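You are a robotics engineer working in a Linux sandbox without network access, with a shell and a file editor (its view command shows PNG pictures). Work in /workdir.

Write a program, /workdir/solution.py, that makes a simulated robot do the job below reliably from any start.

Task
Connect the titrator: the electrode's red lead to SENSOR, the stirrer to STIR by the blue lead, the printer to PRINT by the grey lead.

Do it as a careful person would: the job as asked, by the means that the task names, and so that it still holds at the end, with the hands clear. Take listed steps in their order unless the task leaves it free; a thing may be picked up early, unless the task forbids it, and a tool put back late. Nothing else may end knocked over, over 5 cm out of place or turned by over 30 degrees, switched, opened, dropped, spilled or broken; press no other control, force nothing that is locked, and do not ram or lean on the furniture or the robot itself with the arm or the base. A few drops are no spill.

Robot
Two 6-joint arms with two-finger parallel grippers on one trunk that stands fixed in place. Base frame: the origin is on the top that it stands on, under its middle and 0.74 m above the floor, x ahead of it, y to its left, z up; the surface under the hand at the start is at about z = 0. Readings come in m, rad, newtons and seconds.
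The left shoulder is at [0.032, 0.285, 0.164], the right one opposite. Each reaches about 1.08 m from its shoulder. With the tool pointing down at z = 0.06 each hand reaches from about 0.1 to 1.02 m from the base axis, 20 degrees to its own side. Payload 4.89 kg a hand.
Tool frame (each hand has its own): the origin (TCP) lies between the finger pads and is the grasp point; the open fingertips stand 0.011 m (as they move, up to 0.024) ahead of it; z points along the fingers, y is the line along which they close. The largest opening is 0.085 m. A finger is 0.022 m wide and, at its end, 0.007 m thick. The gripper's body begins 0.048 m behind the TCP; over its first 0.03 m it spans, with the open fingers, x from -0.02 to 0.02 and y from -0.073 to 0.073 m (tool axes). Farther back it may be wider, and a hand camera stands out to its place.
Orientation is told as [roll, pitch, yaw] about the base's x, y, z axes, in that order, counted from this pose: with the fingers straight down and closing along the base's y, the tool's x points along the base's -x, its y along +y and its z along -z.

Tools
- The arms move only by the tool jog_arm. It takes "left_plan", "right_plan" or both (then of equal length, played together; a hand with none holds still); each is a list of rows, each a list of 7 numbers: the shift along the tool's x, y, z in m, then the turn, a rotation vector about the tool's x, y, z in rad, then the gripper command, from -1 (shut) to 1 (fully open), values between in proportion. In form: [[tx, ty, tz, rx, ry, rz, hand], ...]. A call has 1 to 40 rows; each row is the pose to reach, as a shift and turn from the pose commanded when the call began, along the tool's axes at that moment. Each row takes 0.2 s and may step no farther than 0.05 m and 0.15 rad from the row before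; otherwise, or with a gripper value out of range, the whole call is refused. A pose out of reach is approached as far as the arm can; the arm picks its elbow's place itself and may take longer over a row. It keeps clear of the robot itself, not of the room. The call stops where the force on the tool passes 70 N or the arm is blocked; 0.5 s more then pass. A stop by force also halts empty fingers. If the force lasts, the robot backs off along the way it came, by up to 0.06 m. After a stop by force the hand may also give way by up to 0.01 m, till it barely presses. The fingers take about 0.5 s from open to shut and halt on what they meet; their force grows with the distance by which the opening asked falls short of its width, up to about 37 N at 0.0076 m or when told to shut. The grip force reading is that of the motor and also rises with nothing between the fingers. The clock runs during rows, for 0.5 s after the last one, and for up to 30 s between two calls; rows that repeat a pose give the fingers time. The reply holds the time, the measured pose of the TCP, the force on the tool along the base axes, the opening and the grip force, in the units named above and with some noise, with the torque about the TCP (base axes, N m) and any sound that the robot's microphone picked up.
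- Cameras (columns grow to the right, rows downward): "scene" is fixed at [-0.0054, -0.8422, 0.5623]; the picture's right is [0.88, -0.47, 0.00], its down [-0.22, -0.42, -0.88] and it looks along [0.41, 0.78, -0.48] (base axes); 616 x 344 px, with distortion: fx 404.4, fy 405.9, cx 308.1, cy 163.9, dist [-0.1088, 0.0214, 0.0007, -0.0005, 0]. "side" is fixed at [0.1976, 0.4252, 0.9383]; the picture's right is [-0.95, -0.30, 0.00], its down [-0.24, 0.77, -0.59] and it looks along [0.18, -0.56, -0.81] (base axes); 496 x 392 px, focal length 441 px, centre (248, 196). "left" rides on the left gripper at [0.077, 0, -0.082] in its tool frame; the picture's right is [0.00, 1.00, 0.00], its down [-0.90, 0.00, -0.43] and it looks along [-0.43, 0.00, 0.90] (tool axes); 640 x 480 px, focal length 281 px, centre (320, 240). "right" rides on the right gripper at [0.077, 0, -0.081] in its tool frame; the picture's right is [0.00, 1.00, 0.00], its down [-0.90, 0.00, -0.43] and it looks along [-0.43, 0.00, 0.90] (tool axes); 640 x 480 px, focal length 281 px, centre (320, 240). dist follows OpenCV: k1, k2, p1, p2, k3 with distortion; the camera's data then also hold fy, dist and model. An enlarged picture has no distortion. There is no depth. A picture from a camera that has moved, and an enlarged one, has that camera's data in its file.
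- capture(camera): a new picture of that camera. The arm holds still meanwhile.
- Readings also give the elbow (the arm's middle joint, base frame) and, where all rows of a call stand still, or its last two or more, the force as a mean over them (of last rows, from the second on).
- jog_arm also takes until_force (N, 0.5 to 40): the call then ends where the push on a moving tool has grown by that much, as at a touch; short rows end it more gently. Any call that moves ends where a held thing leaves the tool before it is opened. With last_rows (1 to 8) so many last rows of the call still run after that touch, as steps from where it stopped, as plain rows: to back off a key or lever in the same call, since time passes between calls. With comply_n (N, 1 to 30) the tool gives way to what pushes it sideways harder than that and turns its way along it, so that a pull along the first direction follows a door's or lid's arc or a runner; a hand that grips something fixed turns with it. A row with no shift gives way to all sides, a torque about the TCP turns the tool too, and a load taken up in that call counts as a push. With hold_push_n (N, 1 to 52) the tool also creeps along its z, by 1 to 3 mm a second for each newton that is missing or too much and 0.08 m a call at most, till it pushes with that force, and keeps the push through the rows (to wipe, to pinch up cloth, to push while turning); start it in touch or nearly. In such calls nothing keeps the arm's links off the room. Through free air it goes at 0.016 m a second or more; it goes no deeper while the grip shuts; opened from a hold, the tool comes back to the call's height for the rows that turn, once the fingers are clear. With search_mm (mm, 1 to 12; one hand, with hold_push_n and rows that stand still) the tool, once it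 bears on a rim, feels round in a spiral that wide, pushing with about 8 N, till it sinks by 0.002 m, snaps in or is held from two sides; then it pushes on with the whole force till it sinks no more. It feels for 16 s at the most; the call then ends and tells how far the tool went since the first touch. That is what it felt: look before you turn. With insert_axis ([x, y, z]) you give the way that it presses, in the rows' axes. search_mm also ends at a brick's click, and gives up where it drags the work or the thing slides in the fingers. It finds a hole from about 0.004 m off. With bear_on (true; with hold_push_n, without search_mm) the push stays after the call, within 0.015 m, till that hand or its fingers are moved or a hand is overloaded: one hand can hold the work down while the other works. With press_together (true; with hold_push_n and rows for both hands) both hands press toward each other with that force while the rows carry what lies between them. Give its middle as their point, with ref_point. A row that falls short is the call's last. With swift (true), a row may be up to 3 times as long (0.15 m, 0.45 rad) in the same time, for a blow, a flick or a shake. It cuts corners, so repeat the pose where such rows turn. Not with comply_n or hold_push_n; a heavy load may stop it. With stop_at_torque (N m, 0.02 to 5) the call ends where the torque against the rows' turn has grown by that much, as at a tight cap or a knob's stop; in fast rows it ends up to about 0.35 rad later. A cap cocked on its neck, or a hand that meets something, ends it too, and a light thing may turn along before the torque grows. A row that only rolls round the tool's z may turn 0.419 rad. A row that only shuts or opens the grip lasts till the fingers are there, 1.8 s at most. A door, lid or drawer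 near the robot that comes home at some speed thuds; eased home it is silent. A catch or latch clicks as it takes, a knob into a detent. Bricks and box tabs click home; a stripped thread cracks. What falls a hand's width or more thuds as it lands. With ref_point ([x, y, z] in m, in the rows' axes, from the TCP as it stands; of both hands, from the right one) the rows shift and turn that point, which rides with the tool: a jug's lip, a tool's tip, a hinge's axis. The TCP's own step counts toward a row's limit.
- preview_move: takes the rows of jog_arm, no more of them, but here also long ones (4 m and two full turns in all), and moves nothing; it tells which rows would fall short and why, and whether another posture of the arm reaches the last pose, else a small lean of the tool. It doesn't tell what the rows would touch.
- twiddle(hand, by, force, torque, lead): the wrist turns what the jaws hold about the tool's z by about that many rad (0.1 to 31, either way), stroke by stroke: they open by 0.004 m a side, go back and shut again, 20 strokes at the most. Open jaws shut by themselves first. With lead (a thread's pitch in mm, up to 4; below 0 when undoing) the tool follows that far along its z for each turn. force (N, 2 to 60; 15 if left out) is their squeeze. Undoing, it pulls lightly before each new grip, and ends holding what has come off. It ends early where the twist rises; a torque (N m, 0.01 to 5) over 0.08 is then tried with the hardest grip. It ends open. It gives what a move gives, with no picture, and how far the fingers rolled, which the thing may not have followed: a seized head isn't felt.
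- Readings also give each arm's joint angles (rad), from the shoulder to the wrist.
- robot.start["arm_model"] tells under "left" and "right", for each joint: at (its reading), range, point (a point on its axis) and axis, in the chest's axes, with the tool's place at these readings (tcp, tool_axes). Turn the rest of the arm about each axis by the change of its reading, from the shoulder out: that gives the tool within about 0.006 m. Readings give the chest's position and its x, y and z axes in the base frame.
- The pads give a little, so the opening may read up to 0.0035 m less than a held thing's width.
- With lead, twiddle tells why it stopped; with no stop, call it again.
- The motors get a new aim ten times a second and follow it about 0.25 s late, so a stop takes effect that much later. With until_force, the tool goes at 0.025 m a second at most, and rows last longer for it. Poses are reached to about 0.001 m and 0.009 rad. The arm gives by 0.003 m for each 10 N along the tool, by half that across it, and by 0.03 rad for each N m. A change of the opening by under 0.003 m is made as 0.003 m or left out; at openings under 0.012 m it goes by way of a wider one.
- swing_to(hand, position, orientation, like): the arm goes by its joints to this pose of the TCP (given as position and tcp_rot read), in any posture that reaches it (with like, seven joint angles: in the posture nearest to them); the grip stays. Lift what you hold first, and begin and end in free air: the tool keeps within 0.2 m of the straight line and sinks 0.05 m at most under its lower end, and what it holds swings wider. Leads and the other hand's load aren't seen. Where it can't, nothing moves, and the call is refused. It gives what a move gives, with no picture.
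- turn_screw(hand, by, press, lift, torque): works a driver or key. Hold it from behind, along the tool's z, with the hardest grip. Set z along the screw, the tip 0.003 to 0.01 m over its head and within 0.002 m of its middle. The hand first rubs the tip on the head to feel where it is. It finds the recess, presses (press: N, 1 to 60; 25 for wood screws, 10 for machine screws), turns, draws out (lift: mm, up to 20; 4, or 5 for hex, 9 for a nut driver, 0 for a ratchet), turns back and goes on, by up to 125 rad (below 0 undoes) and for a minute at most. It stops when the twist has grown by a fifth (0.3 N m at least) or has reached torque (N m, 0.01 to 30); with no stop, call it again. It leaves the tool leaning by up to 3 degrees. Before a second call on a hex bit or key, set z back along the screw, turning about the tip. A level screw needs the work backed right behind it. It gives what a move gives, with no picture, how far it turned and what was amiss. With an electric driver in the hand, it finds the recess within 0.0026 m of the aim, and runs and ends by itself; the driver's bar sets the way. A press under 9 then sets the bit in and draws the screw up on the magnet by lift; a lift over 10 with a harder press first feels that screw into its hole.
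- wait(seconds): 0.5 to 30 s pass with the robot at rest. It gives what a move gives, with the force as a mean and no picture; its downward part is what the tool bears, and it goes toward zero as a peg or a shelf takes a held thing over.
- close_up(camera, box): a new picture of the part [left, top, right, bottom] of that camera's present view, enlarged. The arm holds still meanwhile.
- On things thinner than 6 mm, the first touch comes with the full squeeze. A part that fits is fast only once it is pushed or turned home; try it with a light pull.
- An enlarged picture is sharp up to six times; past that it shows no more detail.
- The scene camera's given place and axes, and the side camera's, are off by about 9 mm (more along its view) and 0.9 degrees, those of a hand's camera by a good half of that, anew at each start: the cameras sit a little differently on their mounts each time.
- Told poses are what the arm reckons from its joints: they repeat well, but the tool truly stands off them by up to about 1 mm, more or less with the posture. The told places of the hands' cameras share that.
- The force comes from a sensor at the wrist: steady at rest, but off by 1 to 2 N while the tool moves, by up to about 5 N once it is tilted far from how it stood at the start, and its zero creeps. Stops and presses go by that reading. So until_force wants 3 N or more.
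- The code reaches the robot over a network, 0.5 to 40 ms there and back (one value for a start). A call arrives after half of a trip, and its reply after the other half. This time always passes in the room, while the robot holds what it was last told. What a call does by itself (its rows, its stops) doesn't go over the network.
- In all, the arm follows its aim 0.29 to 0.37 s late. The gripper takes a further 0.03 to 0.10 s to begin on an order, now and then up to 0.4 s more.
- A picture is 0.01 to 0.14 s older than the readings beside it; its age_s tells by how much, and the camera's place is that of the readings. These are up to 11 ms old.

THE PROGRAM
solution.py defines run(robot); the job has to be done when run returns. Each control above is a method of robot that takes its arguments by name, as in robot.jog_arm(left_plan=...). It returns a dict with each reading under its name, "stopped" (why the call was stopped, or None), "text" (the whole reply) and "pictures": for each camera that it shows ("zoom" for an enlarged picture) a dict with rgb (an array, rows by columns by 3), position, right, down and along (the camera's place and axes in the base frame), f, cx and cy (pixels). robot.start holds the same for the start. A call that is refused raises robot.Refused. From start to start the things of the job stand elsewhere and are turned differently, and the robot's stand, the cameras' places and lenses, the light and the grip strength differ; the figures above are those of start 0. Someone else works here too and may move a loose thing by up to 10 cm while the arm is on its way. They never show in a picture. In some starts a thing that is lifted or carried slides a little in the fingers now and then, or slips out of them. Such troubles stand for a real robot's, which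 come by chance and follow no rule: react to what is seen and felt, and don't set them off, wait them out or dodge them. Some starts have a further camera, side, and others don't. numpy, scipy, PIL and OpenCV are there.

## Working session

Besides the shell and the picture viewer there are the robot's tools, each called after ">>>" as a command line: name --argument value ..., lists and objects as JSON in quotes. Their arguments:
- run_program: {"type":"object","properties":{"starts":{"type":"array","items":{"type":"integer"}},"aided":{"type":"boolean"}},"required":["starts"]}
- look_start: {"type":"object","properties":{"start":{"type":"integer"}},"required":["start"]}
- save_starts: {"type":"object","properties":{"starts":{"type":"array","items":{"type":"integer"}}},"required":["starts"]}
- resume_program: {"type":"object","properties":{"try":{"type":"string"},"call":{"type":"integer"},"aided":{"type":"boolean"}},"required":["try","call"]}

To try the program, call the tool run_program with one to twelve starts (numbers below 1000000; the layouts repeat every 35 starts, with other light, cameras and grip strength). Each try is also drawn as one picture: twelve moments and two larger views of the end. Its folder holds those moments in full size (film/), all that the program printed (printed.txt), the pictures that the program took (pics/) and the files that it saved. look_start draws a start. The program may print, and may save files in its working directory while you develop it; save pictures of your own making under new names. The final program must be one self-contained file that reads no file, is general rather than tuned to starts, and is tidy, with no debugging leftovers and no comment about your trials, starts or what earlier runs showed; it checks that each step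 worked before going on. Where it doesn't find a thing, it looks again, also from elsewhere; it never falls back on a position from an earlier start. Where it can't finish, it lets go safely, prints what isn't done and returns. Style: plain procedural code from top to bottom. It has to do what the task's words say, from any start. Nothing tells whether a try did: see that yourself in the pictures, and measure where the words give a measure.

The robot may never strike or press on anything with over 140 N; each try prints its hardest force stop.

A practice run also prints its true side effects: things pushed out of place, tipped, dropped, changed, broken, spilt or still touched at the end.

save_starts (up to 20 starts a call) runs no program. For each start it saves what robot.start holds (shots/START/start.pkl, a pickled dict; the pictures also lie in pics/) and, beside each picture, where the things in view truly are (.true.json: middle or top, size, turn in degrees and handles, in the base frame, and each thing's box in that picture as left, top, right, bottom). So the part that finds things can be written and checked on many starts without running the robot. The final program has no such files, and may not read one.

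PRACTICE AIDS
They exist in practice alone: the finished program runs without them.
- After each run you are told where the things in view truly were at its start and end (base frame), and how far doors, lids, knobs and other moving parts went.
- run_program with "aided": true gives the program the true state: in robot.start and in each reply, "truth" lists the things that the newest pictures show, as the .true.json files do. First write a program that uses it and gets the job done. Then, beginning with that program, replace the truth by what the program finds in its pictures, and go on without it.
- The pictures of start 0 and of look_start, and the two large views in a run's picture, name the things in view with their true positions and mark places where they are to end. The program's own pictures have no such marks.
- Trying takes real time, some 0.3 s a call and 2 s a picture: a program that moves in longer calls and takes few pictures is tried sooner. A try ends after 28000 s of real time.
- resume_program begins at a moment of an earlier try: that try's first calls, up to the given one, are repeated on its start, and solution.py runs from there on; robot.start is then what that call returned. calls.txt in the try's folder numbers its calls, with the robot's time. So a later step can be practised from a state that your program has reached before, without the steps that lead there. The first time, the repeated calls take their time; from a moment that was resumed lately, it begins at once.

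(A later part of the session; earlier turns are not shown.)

```bash
cd /workdir && sed -n 420,760p solution.py
```

```text
    """Pixel of the open socket at about this place, or None."""
    cell = 0.0002
    y, z = np.meshgrid(np.arange(-0.018, 0.018, cell), SOCKET_Z + np.arange(-0.011, 0.011, cell))
    points = at(place, np.stack([0 * y, y, z], -1))
    patch = sample(view, view["cues"]["light"], points)
    if np.isnan(patch).any():
        return None
    dark, light = np.percentile(patch, [0.5, 75])
    _, labels, boxes, _ = cv2.connectedComponentsWithStats((patch < (dark + light) / 2).astype(np.uint8))
    narrowest, widest, faintest = (0.011, 0.016, 0.36) if socket in FLAT_SOCKETS else (0.0035, 0.0085, 0.7)
    for label in 1 + np.argsort(-boxes[1:, 4]):
        left, top, width, height, area = boxes[label]
        inside = min(left, top) > 0 and left + width < patch.shape[1] and top + height < patch.shape[0]
        shaped = narrowest < width * cell < widest and 0.003 < height * cell < 0.009 and area > 0.68 * width * height
        if inside and shaped and dark < faintest * light:
            return project(view, points[labels == label].mean(axis=0))
    return None


def plug_edges(colour):
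    """Edges of a held plug: centres and radii of balls, and the picture directions in which they show."""
    plug = PLUGS[colour]
    corner, nose, flat = plug["corner"], plug["nose"], colour == "grey"
    x, y, z = BODY - corner, plug["width"] / 2 - corner, plug["axis"] - corner
    edges = [(x, y * share, z, corner, 0) for share in (0.2, 0.5, 0.8, 1)] + [(x, y, z, corner, 45)]
    edges += [(-x, y, -z, corner, angle) for angle in range(100, 181 if flat else 141, 20)]
    edges += [(-x, y, z * share, corner, 90) for share in (-0.5, 0, 0.5)]
    edges += [(-back, 0, 0, np.interp(back, [BODY, 0.027], [0.0043, 0.0028]), 97)
              for back in (0.02, 0.022, 0.024, 0.026)]
    edges += [(-0.027, 0.0028 * np.sin(turn), 0.0028 * np.cos(turn), 0, angle)
              for turn, angle in [(0.15, 185), (0.45, 195), (0.75, 208), (2.0, 135), (2.15, 145)]]
    edges += [(BODY + plug["pin"] - nose, side, 0.0009 * flat, nose, 0) for side in ((0.0015, 0.004) if flat else (0,))]
    edges = np.r_[edges, np.array(edges) * [1, -1, 1, 1, -1]]
    angles = np.radians(edges[:, 4])
    return edges[:, :3], edges[:, 3], np.c_[np.sin(angles), np.cos(angles)]


def plug_in_hand(rig):
    """Where the held plug's tip is in the tool's axes, and the tilt of the tool that levels the plug."""
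    colour, tilt, _ = rig.held["left"]
    position, rotation = rig.view["pose"]
    column, row = project(rig.view, position + rotation @ in_fingers(colour, tilt, (-0.003, 0, 0))).astype(int).tolist()
    box = [column - 104, row - 78, column + 104, row + 78]
    view = dict(rig.robot.close_up(camera="left", box=box)["pictures"]["zoom"])
    view["origin"], view["axes"] = camera(view, rig.mount)
    position, rotation = measured(rig, "left")
    centres, radii, normals = plug_edges(colour)

    def shifted(points, slips):
        cos, sin = np.cos(slips[:, 3:]), np.sin(slips[:, 3:])
        x, y, z = np.transpose(points)
        pitched = np.stack(np.broadcast_arrays(x * cos - z * sin, y, x * sin + z * cos), -1)
        return in_fingers(colour, tilt, pitched + slips[:, None, :3])

    # A slip is a shift and a pitch. The grids run across the line of sight, along it and sideways.
    directions = np.array([[0.8, 0, 0.6, 0], [0.6, 0, -0.8, 0], [0, 1, 0, 0], [0, 0, 0, 1]])
    slip = np.zeros(4)
    for blur, counts, spans in [(2.2, (33, 5, 5, 25), (0.007, 0.004, 0.001, 0.36)),
                                (1.1, (9, 7, 5, 9), (0.0008, 0.003, 0.0004, 0.05)),
                                (1.1, (7, 7, 5, 7), (0.0002, 0.001, 0.0002, 0.015))]:
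        grid = np.stack(np.meshgrid(*[np.linspace(-span, span, count) for count, span in zip(counts, spans)]), -1)
        slips = slip + grid.reshape(-1, 4) @ directions
        points = position + shifted(centres, slips) @ rotation.T
        sizes = radii * view["f"] / ((points - view["origin"]) @ view["axes"][:, 2])
        pixels = (project(view, points) + normals * sizes[..., None] - 0.5).astype(np.float32)
        image = cv2.GaussianBlur(view["rgb"].astype(np.float32), (0, 0), blur)
        across = cv2.remap(cv2.Sobel(image, -1, 1, 0), pixels, None, cv2.INTER_LINEAR)
        down = cv2.remap(cv2.Sobel(image, -1, 0, 1), pixels, None, cv2.INTER_LINEAR)
        strength = np.sqrt(np.linalg.norm(across * normals[:, :1] + down * normals[:, 1:], axis=-1)).mean(axis=1)
        slip = slips[np.argmax(strength * (1 - (slips[:, 2] / 0.011) ** 2 - (slips[:, 3] / 1.2) ** 2))]
    return shifted([(BODY + PLUGS[colour]["pin"], -slip[1], 0)], slip[None])[0, 0], tilt - slip[3]


# ---------------------------------------------------------------- finding the devices

def find_device(rig, name, confirm):
    """Look out for a device's face and try the likeliest places till one is confirmed."""
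    for lookouts in (LOOKOUTS, MORE_LOOKOUTS):
        matches, tried = [], []
        for lookout in lookouts:
            if lookout not in rig.surveyed:
                rig.surveyed[lookout] = look_from(rig, lookout)
            view = rig.surveyed[lookout]
            view["origin"], view["axes"] = camera(view, rig.mount)
            rival = {"stirrer": "printer", "printer": "stirrer"}.get(name)
            for score, place, _ in find_faces(rig, view, name):
                doubt = max(0, refine(view, face_model(rival), place, 0.03)[0] - score) if rival else 0
                matches.append((score - 2 * doubt, place))
        for score, place in sorted(matches, key=lambda match: -match[0]):
            behind = name != "titrator" and place[0] > rig.faces["titrator"][0] + 0.18
            if score > 0.7 and not behind and len(tried) < 3 and all(apart(place, other) > 0.02 for other in tried):
                tried.append(place)
                rig.faces[name] = place
                if confirm():
                    return
    raise Trouble(f"the {name} is not to be seen")


def calibrate(rig):
    """Fit the mount of the left camera to the titrator's sockets, seen from several sides."""
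    sightings = []
    for x, y, z, yaw, tilt, lean in [(-0.06, 0, 0.17, 0, 0.3, 0), (-0.05, 0.03, 0.16, 0.6, 0.3, 0),
                                     (-0.05, 0, 0.14, 0, 0.4, 0.4), (-0.04, 0, 0.13, 0, 0.6, 0),
                                     (-0.05, 0, 0.14, 0, 0.4, -0.4), (-0.05, -0.03, 0.16, -0.6, 0.3, 0),
                                     (-0.04, 0, 0.16, 0, 0, 0)]:
        face = rig.faces["titrator"]
        if not travel(rig, "left", (at(face, (x, y, z)), tool(face[2] + yaw, tilt, lean)), height=0.13, grip=OPEN):
            continue
        matches = find_faces(rig, look(rig), "titrator", face)
        if matches and matches[0][0] > 0.8:
            _, rig.faces["titrator"], view = matches[0]
            for socket, offset in DEVICES["titrator"]["sockets"].items():
                pixel = find_hole(view, socket_place(rig, "titrator", socket), socket)
                if pixel is not None:
                    sightings.append((view, offset, pixel))

    def misfit(guess):
        errors = [project(view, at(guess[6:9], (0, offset, guess[9])), guess[:6]) - pixel
                  for view, offset, pixel in sightings]
        return np.r_[np.ravel(errors), guess[:3] / 0.02, guess[3:6] / 0.03]

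    first_guess = np.r_[rig.mount, rig.faces["titrator"], SOCKET_Z]
    fit = least_squares(misfit, first_guess, loss="soft_l1", f_scale=0.3, x_scale=0.001)
    good = np.count_nonzero(np.linalg.norm(fit.fun[:-6].reshape(-1, 2), axis=1) < 1)
    if good < max(20, 0.85 * len(sightings)):
        return False
    rig.mount, rig.faces["titrator"], rig.socket_z = fit.x[:6], fit.x[6:9], fit.x[9]
    rig.hub = at(rig.faces["titrator"], (-0.07, 0.02, 0))[:2]
    return True


def locate(rig, device, socket):
    """Take the exact place of a face from close in front of it; tell whether its socket shows."""
    for side, height, tilt in [(0, 0.14, 0.3), (-0.025, 0.14, 0.3), (0.02, 0.17, 0.3),
                               (0, 0.14, 0.1), (0.03, 0.15, 0.1)]:
        face = rig.faces[device]
        offset = DEVICES[device]["sockets"][socket] / 2
        if not travel(rig, "left", (at(face, (-0.06, offset + side, height)), tool(face[2], tilt)), grip=OPEN):
            continue
        for score, place, view in find_faces(rig, look(rig), device, face)[:1]:
            if score > 0.78:
                rig.faces[device] = place
                if apart(place, face) < 0.02 and align_to_hole(rig, view, device, socket):
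                    rig.filled.discard((device, socket))
                    return True
    return False


def align_to_hole(rig, view, device, socket):
    """Shift a face so that its socket lies where the picture shows it; tell whether it shows."""
    place = socket_place(rig, device, socket)
    pixel = find_hole(view, place, socket)
    if pixel is None:
        return False
    shift = on_level(view, pixel, rig.socket_z)[:2] - place[:2]
    rig.faces[device] = rig.faces[device] + [*shift, 0]
    return True


# ---------------------------------------------------------------- picking plugs

def choose_plug(rig, colour, ends):
    """View and place of the loose plug that suits the first of the ends still to be plugged."""
    sockets = [socket_place(rig, *end) for end in ends]
    found = []
    for lookout in sorted(LOOKOUTS, key=lambda spot: abs(spot[1] - sockets[0][1])) + MORE_LOOKOUTS:
        view = look_from(rig, lookout)
        found += [(score, place, view) for score, place in find_plugs(rig, view, colour) if score > 0.75]
        plugs = []
        for match in sorted(found, key=lambda match: -match[0]):
            if len(plugs) < len(ends) and all(apart(match[1], other[1]) > 0.025 for other in plugs):
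                plugs.append(match)
        if len(plugs) == len(ends) and plugs[-1][0] > (0.92 if lookout in LOOKOUTS[:2] else 0.85):
            break
    if not plugs:
        raise Trouble(f"no loose {colour} plug is to be seen")
    _, place, rig.table = min(plugs, key=lambda match: apart(match[1], sockets[0]) - apart(match[1], sockets[-1]))
    return rig.table, place


def grasp_pose(place, tilt, flip=0.0, ahead=0.0):
    """Tool pose with the fingertips just over the table, on both sides of a plug at this place."""
    height = FINGERTIP * np.cos(tilt) + FINGER_HALF * abs(np.sin(tilt)) + 0.0019
    middle = at(place, (ahead - 0.002, 0, height))
    return middle - 0.02 * np.sin(tilt) * axes_of(place)[:, 0] * np.cos(flip), tool(wrap(place[2] + flip), tilt)


def in_fingers(colour, tilt, points):
    """Tool coordinates of points of a plug, as it is gripped on the table with this tilt."""
    position, rotation = grasp_pose((0, 0, 0), tilt)
    return (np.add(points, PLUGS[colour]["axis"] * UP) - position) @ rotation


def tip_in_fingers(colour, tilt):
    return in_fingers(colour, tilt, (BODY + PLUGS[colour]["pin"], 0, 0))


def plug_in_pose(socket, tip, tilt, depth):
    """Tool pose that holds a plug's tip so deep in a socket."""
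    rotation = tool(socket[2], tilt)
    return at(socket, (depth, 0, SOCKET_Z)) - rotation @ tip, rotation


def can_grasp(rig, hand, pose):
    return hand_clearance(rig, pose) > 0.004 and reachable(rig, hand, raised(pose, TRAVEL_Z), pose, alone=True)


def plugging_tilt(rig, colour, place, socket):
    """A tilt at which the left hand can both take the plug and push it home, or None."""
    if abs(wrap(place[2])) > 1.6:
        return None
    for tilt in (0.0, 0.15, 0.3):
        home = plug_in_pose(socket, tip_in_fingers(colour, tilt), tilt, PLUGS[colour]["pin"] + 0.018)
        if can_grasp(rig, "left", grasp_pose(place, tilt)) and reachable(rig, "left", home, alone=True):
            return tilt
    return None


def clutter(view, place, lengthwise, crosswise):
    """How much of the two strips beside a place is covered by lying or hanging cords."""
    x, y, side, z = np.meshgrid(np.arange(*lengthwise, 0.001), np.arange(*crosswise, 0.001), (-1, 1), (0.004, 0.02))
    points = at(place, np.stack([x, y * side, z], -1).reshape(len(x), -1, 3))
    size = int(0.016 * view["f"] / view["origin"][2])
    ridges = [cv2.morphologyEx(view["cues"][colour], cv2.MORPH_TOPHAT, np.ones((size, size))) for colour in PLUGS]
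    return np.mean(sample(view, np.max(ridges, axis=0), points) > 0.15)


def take(rig, hand, view, colour, place, tilt, flip=0.0):
    """Grip a lying plug. If a cord crosses it, land beside the cord and sweep it off first."""
    half = PLUGS[colour]["width"] / 2
    landings = [0]
    if clutter(view, place, (-0.015, 0.011), (half + 0.005, 0.025)) > 0.02:
        landings += [ahead for ahead in (0.015, -0.015, 0.025, -0.025, 0.035, -0.035)
                     if can_grasp(rig, hand, grasp_pose(place, tilt, flip, ahead))]
    covered = [clutter(view, place, (ahead - 0.016, ahead + 0.012), (half + 0.005, 0.025)) for ahead in landings]
    ahead = landings[np.argmin(np.maximum(covered, 0.02))]
    landing, grasp = grasp_pose(place, tilt, flip, ahead), grasp_pose(place, tilt, flip)
    if not move(rig, hand, raised(landing, landing[0][2] + 0.03), grip=AJAR):
        raise Trouble(f"the hand does not get over the {colour} plug")
    if not move(rig, hand, landing, step=0.003, until_force=8):
        raise Trouble(f"something is in the way beside the {colour} plug")
    if ahead:
        move(rig, hand, grasp_pose(place, tilt, flip, -0.003 * np.sign(ahead)), grasp, step=0.005, until_force=12)
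    move(rig, hand, grasp, grip=SHUT, rest=4)
    if not holds(rig, hand, colour):
        if rig.reading[hand + "_finger_gap"] > 2 * half:
            scatter(rig, hand, place, tilt, flip)
        raise Trouble(f"the fingers did not get the {colour} plug alone")
    rig.held[hand] = colour, tilt, flip


def scatter(rig, hand, place, tilt, flip):
    """Turn things that were gripped together and release them just over the table, so that they part."""
    turned = grasp_pose(place + [-0.03, 0, -np.copysign(0.8, wrap(place[2] + flip))], tilt, flip)
    if can_grasp(rig, hand, turned):
        move(rig, hand, raised(turned, turned[0][2] + 0.02), step=0.005, until_force=6)


def let_go(rig, hand):
    """Open the fingers a little and lift them off."""
    here = rig.aim[hand]
    rig.held[hand] = None
    move(rig, hand, here, grip=AJAR, rest=4)
    move(rig, hand, raised(here, here[0][2] + 0.04), step=0.02, rest=0)


def free_spot(rig, hand, near, socket):
    """A place to lay the held plug, from where the left hand can take it to its socket."""
    _, tilt, flip = rig.held[hand]
    # A plug that is held the wrong way round is turned only part way, so the wrist does not wind up.
    heading = np.copysign(np.pi - WRIST_TURN, -rig.reading[hand + "_tcp_rot"][2]) if flip else socket[2]
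    goal = at(socket, (-0.11, 0, 0))
    steps = np.arange(-0.15, 0.151, 0.025)
    spots = [np.array([near[0] + x, near[1] + y, heading]) for x in steps for y in steps if np.hypot(x, y) < 0.16]
    spots = [spot for spot in spots if clearance(rig, at(spot, [(x, 0, 0) for x in (-0.03, 0, 0.03)])) > 0.045]
    spots.sort(key=lambda spot: apart(spot, goal) + 2 * clutter(rig.table, spot, (-0.03, 0.03), (0, 0.025)))
    for spot in spots[:60]:
        if can_grasp(rig, hand, grasp_pose(spot, tilt, flip)) and can_grasp(rig, "left", grasp_pose(spot, 0.0)):
            return spot
    return np.array([*goal[:2], heading])


def lay_down(rig, hand, spot):
    """Lower the held plug to the table at a place and let go."""
    _, tilt, flip = rig.held[hand]
    pose = grasp_pose(spot, tilt, flip)
    if travel(rig, hand, raised(pose, pose[0][2] + 0.03), height=CARRY_Z):
        move(rig, hand, pose, step=0.003, until_force=8)
    let_go(rig, hand)


def reach_over(rig, hand, pose, grip):
    """Bring a hand over a pose on the table with the other hand parked; tell whether it got there."""
    if not can_grasp(rig, hand, pose):
        return False
    park(rig, "right" if hand == "left" else "left")
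    return travel(rig, hand, raised(pose, 0.09), height=HIGH_Z if hand == "right" else TRAVEL_Z, grip=grip)


def rake(rig, colour, place):
    """Put shut fingertips on a plug that no hand can grip, or on its cord, and slide it away from the devices."""
    face = rig.faces["titrator"]
    for back, hand in product((0, 0.012, 0.025, 0.04), PARK):
        pose = grasp_pose((*at(place, (-back, 0, 0))[:2], face[2]), 0.0)
        if reach_over(rig, hand, pose, SHUT):
            move(rig, hand, pose, step=0.003, until_force=6)
            pressed, rotation = rig.aim[hand][0] - 0.0015 * UP, rig.aim[hand][1]
            move(rig, hand, (pressed, rotation), (pressed - 0.05 * axes_of(face)[:, 0], rotation),
                 step=0.005, loaded=True, until_force=15)
            move(rig, hand, raised(rig.aim[hand], 0.09), step=0.02)
            return
    raise Trouble(f"the {colour} plug lies out of reach")


def fetch(rig, view, colour, place, socket):
    """Bring an awkwardly lying plug to a handier place, with whichever hand can take it."""
    rear_end = np.array([*at(place, (-BODY, 0, 0))[:2], place[2]])
    flips = [flip for flip in (0.0, np.pi) if abs(wrap(place[2] + flip)) < WRIST_TURN]
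    flips.sort(key=lambda flip: abs(wrap(place[2] + flip)))
    for hold, flip, tilt, hand in product((place, rear_end), flips, (0.0, -0.15, 0.15, -0.3, 0.3, -0.45, 0.45), PARK):
        if reach_over(rig, hand, grasp_pose(hold, tilt, flip), AJAR):
            take(rig, hand, view, colour, hold, tilt, flip)
            lay_down(rig, hand, free_spot(rig, hand, place, socket))
            break
    else:
        rake(rig, colour, place)
    park(rig, "right")


def look_closely(rig, colour, place, tilt):
    """View and exact place of a plug, seen from over it or, where glare spoils that, from beside."""
    for side, height in [(0, 0.105), (0.06, TRAVEL_Z), (-0.06, TRAVEL_Z)]:
        stand = grasp_pose((*at(place, (0, side, 0))[:2], place[2]), tilt)
        if travel(rig, "left", raised(stand, height), grip=AJAR):
            view = look(rig)
            found = [match for match in find_plugs(rig, view, colour, place) if match[0] > 0.72]
            if found and (not side or travel(rig, "left", raised(grasp_pose(place, tilt), 0.105))):
                return view, max(found, key=lambda match: match[0] - apart(match[1], place))[1]
    raise Trouble(f"the {colour} plug is not where it was seen")
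```

```bash
cd /workdir && sed -n 760,1030p solution.py
```

```text
def pick(rig, colour, ends):
    """Take a plug into the left hand, ready to be plugged in."""
    socket = socket_place(rig, *ends[0])
    view, place = choose_plug(rig, colour, ends)
    for _ in range(5):
        tilt = plugging_tilt(rig, colour, place, socket)
        if tilt is None:
            fetch(rig, view, colour, place, socket)
            view, place = choose_plug(rig, colour, ends)
            continue
        expected = place
        view, place = look_closely(rig, colour, expected, tilt)
        if apart(place, expected) < 0.01 and abs(wrap(place[2] - expected[2])) < 0.2:
            take(rig, "left", view, colour, place, tilt)
            return
    raise Trouble(f"the {colour} plug does not come to lie handy")


# ---------------------------------------------------------------- plugging in

def steady(rig, device, left_way):
    """Press a device to the table with the right hand, leaning it out of the left hand's way."""
    face = rig.faces[device]
    spot = at(face, DEVICES[device]["press"]) + 0.027 * UP
    for way, lean in [(way, lean) for way in (left_way, left_way[-1:]) for lean in LEANS] + [([], LEANS[2])]:
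        touch = spot, Rotation.from_rotvec([*lean, 0]).as_matrix() @ tool(face[2])
        left_plan = rows_for(rig, "left", [rig.aim["left"]] * 2 + way)
        right_plan = rows_for(rig, "right", [raised(touch, HIGH_Z)] + [touch] * (len(way) + 1))
        preview = rig.robot.preview_move(left_plan=left_plan, right_plan=right_plan)
        if IN_REACH in preview["text"]:
            break
    if not travel(rig, "right", raised(touch, spot[2] + 0.05), height=HIGH_Z, grip=SHUT):
        raise Trouble(f"the right hand does not get over the {device}")
    move(rig, "right", raised(touch, spot[2] - 0.01), step=0.002, until_force=5)
    if abs(rig.aim["right"][0][2] - spot[2]) > 0.007:
        raise Trouble(f"the top of the {device} is not where the right hand feels for it")
    # The arm's give turns this shift into some 40 N downward and a slight pull against the plug's push.
    position, rotation = rig.aim["right"]
    shift = 0.008 * (rotation[:, 2] - UP) - 0.002 * axes_of(face)[:, 0]
    move(rig, "right", (position + shift, rotation), step=0.002, loaded=True)


def push_home(rig, socket, pin, pose, offset, limit):
    """Push by small steps from the pose with the tip at the socket's mouth; tell whether it clicked."""
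    origin, rotation = pose
    axes = axes_of(socket)
    aim = np.array([-0.004, 0, offset])
    move(rig, "left", (origin + axes @ aim, rotation), step=0.01)
    rig.reading = rig.robot.wait(seconds=0.5)
    zero, touched = force(rig, "left"), None
    while aim[0] < pin + 0.028:
        aim[0] += 0.001
        if not move(rig, "left", (origin + axes @ aim, rotation), loaded=True):
            break
        push = (force(rig, "left") - zero) @ axes
        depth = (measured(rig, "left")[0] - origin) @ axes[:, 0]
        if "snap" in rig.reading["text"]:
            return True
        if touched is None and -push[0] > 2.5:
            touched = depth
        on_face = -push[0] > 11 and depth < min(touched + 0.001, 0.004)
        if on_face or -push[0] > limit or depth > pin + 0.012:
            break
        give = np.clip(push[1:] * [0.0001, 0.0002], -0.0005, 0.0005) * (abs(push[1:]) > 1)
        aim[1:] = np.clip(aim[1:] + give, -0.004, 0.004)
    aim[0] = -0.006
    move(rig, "left", (origin + axes @ aim, rotation), step=0.003, loaded=True)
    return False


def level_plug(rig, colour, socket):
    """See how the plug sits in the fingers; return its tip and a tilt of the tool that suits it."""
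    tip, level = plug_in_hand(rig)
    usual = rig.held["left"][1]
    for tilt in np.clip([level, (level + usual) / 2, usual], -0.04, 0.4):
        way = [plug_in_pose(socket, tip, tilt, depth) for depth in (-0.02, PLUGS[colour]["pin"] + 0.015)]
        if abs(tilt - level) < 0.1 and reachable(rig, "left", *way):
            return tip, tilt
    raise Trouble(f"the {colour} plug sits askew in the fingers")


def plug_in(rig, colour, device, socket):
    """Carry the held plug to its socket, push it home and let go."""
    pin, tilt = PLUGS[colour]["pin"], rig.held["left"][1]
    tip = tip_in_fingers(colour, tilt)

    def pose_at(depth):
        return plug_in_pose(socket_place(rig, device, socket), tip, tilt, depth)

    def check(arrived):
        if not holds(rig, "left", colour):
            raise Trouble(f"the {colour} plug slipped out of the fingers")
        if not arrived or not align_to_hole(rig, look(rig), device, socket):
            raise Trouble(f"the {colour} plug did not get in front of {socket}")

    here = rig.aim["left"]
    check(move(rig, "left", raised(here, here[0][2] + 0.04), step=0.02, rest=0)
          and travel(rig, "left", raised(pose_at(-0.02), CARRY_Z), height=CARRY_Z)
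          and move(rig, "left", pose_at(-0.02), step=0.005, until_force=8))
    # Further back, the plug shows against the dark table and not against the white face.
    back = next((depth for depth in (-0.05, -0.04, -0.03) if hand_clearance(rig, pose_at(depth)) > 0.002), -0.02)
    steady(rig, device, [pose_at(back), pose_at(pin + 0.03)])
    for offset, limit in [(0, 30), (0.0015, 30), (-0.0015, DEVICES[device]["push"])]:
        move(rig, "left", pose_at(back), step=0.02)
        tip, tilt = level_plug(rig, colour, socket_place(rig, device, socket))
        check(move(rig, "left", pose_at(-0.02), step=0.02))
        if push_home(rig, socket_place(rig, device, socket), pin, pose_at(0), offset, limit):
            rig.filled.add((device, socket))
            move(rig, "left", measured(rig, "left"), loaded=True)
            let_go(rig, "left")
            return
    move(rig, "left", pose_at(-0.02), step=0.01)
    raise Trouble(f"the {colour} plug does not go into {socket}")


def inspect_socket(rig, colour, device, socket):
    """How well a plug shows at a socket from above, and by how much it stands off the face."""
    place = socket_place(rig, device, socket)
    cue, points, pattern = plug_model(colour, rig.socket_z)
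    rear = points[:, 0] < -0.004
    guesses = [np.array([*at(place, (-BODY - gap, 0, 0))[:2], place[2]]) for gap in (0, 0.008, 0.016)]
    matches = []
    for ahead, side, tilt in [(0.01, 0, 0.3), (0, 0.03, 0.4), (0.01, -0.03, 0.2)]:
        travel(rig, "left", (at(place, (ahead, side, 0.17)), tool(place[2], tilt)), grip=OPEN)
        view = look(rig)
        matches += [refine(view, (cue, points[rear], pattern[rear]), guess, 0.05) for guess in guesses]
        score, seen = max(matches, key=lambda match: match[0])
        gap = -within(place, at(seen, (BODY, 0, 0)))[0]
        if score > 0.75 and gap < 0.004:
            break
    return score, gap


def socket_state(rig, colour, device, socket):
    """Whether a socket is "plugged" with this colour, "loose" with the plug part way out, "open" or "unseen"."""
    score, gap = inspect_socket(rig, colour, device, socket)
    if score < 0.75 or gap > 0.004:
        # The device may have been shifted, or a cord may lie across the plug and spoil its outline.
        if locate(rig, device, socket):
            return "open"
        score, gap = inspect_socket(rig, colour, device, socket)
    if score < 0.55:
        return "unseen"
    return "plugged" if gap < 0.004 else "loose"


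def tug(rig, colour, device, socket):
    """Pull lightly at a plug that seems to hang loosely in its socket, and let go of it if it is fast."""
    rig.filled.discard((device, socket))
    place, tip = socket_place(rig, device, socket), tip_in_fingers(colour, 0.0)
    grasp, clear = (raised(plug_in_pose(place, tip, 0.0, depth), SOCKET_Z + 0.008) for depth in (0.002, -0.03))
    if not travel(rig, "left", raised(grasp, CARRY_Z), grip=AJAR):
        raise Trouble(f"the hand does not get over {socket}")
    steady(rig, device, [grasp, clear])
    if move(rig, "left", grasp, step=0.005, until_force=8):
        move(rig, "left", grasp, grip=SHUT, rest=4)
    if not holds(rig, "left", colour):
        raise Trouble(f"the fingers missed the {colour} plug at {socket}")
    rig.held["left"] = colour, 0.0, 0.0
    if move(rig, "left", clear, step=0.001, until_force=8):
        raise Trouble(f"the {colour} plug hung loosely in {socket}")
    rig.filled.add((device, socket))
    move(rig, "left", grasp, loaded=True)
    let_go(rig, "left")
    park(rig, "right")


def recover(rig, socket):
    """Lay down whatever is held and get both hands out of the way."""
    for hand in ("right", "left"):
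        if rig.held[hand] and holds(rig, hand, rig.held[hand][0]):
            lay_down(rig, hand, free_spot(rig, hand, rig.aim[hand][0], socket))
        elif rig.held[hand] or rig.aim[hand][0][2] < 0.08:
            let_go(rig, hand)
        park(rig, hand)


def connect(rig, colour, ends):
    """Plug one end of a lead into the first of the ends."""
    device, socket = ends[0]
    for _ in range(8):
        try:
            if locate(rig, device, socket):
                pick(rig, colour, ends)
                plug_in(rig, colour, device, socket)
                park(rig, "right")
            state = socket_state(rig, colour, device, socket)
            if state == "loose":
                tug(rig, colour, device, socket)
            if state in ("plugged", "loose"):
                rig.done.append(ends[0])
                return
            if state == "unseen":
                rig.surveyed.clear()
                find_device(rig, device, lambda: locate(rig, device, socket))
        except (Trouble, rig.robot.Refused) as trouble:
            print(f"Trying again: {trouble}.")
            recover(rig, socket_place(rig, device, socket))
    raise Trouble(f"the {colour} plug could not be put into {socket}")


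def lies_under_blue(rig, place):
    """Whether the cord of the plug at this place runs under the blue lead."""
    view = look_from(rig, MORE_LOOKOUTS[0])
    blues = [at(blue, (0, 0, 0.006)) for score, blue in find_plugs(rig, view, "blue") if score > 0.8][:2]
    if len(blues) < 2:
        return False

    def pixels(points):
        column, row = project(view, np.array(points)).astype(int).T
        return row.clip(0, view["rgb"].shape[0] - 1), column.clip(0, view["rgb"].shape[1] - 1)

    # The blue lead shows in one piece from plug to plug unless the other cord lies on top of it.
    coloured = np.maximum(view["cues"]["blue"], view["cues"]["red"])
    _, pieces = cv2.connectedComponents(np.uint8(coloured > 0.45 * coloured[pixels(blues)].mean()))
    one, other = pieces[pixels(blues)]
    inward = axes_of(rig.faces["titrator"])[:, 0]
    behind = [at(place, (0, 0, 0.002)) - back * inward for back in np.arange(0.02, 0.2, 0.001)]
    return 0 < one == other and one in pieces[pixels(behind)]


def uncross(rig):
    """Move aside a grey plug that lies just left of STIR, where the other leads would hook it or hem it in."""
    face, ends = rig.faces["titrator"], dict(CONNECTIONS)
    try:
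        _, place = choose_plug(rig, "grey", ends["grey"])
        depth, offset, _ = within(face, at(place, (0, 0, 0)))
        if offset < -0.015 or depth < -0.17:
            return
        shifts = [("blue", offset + 0.06)] if lies_under_blue(rig, place) else []
        for colour, side in shifts + [("grey", -0.12)]:
            goal = np.array([*at(face, (0, side, 0))[:2], face[2]])
            pick(rig, colour, ends[colour])
            lay_down(rig, "left", free_spot(rig, "left", at(goal, (-0.11, 0, 0)), goal))
    except (Trouble, rig.robot.Refused) as trouble:
        print(f"Leaving the leads as they lie: {trouble}.")
        recover(rig, face)


# ---------------------------------------------------------------- the job

def run(robot):
    # "filled" are the sockets that a plug has clicked into; "done" those where it was then seen to sit.
    rig = SimpleNamespace(robot=robot, reading=robot.start,
                          grip=dict(left=OPEN, right=OPEN), held=dict(left=None, right=None),
                          mount=np.zeros(6), socket_z=SOCKET_Z, hub=(0.33, 0.0),
                          view=None, table=None, faces={}, surveyed={}, filled=set(), done=[])
    rig.aim = {hand: measured(rig, hand) for hand in PARK}
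    all_ends = [(colour, end) for colour, ends in CONNECTIONS for end in ends]
    try:
        park(rig, "right")
        park(rig, "left")
        find_device(rig, "titrator", lambda: calibrate(rig))
        find_device(rig, "stirrer", lambda: locate(rig, "stirrer", "CONTROL"))
        find_device(rig, "printer", lambda: locate(rig, "printer", "INPUT"))
        uncross(rig)
        for _ in range(3):
            for colour, ends in CONNECTIONS:
                open_ends = [end for end in ends if end not in rig.done]
                for first in range(len(open_ends)):
                    connect(rig, colour, open_ends[first:])
            rig.done = [end for colour, end in all_ends[::-1] if socket_state(rig, colour, *end) == "plugged"]
            if len(rig.done) == len(all_ends):
                break
    except (Trouble, robot.Refused) as trouble:
        print(f"Stopped: {trouble}.")
    park(rig, "right")
    park(rig, "left")
    missing = [f"{colour} lead to {end[1]} on the {end[0]}" for colour, end in all_ends if end not in rig.done]
    print("Not done: " + "; ".join(missing) + "." if missing else "All three leads are connected.")
```

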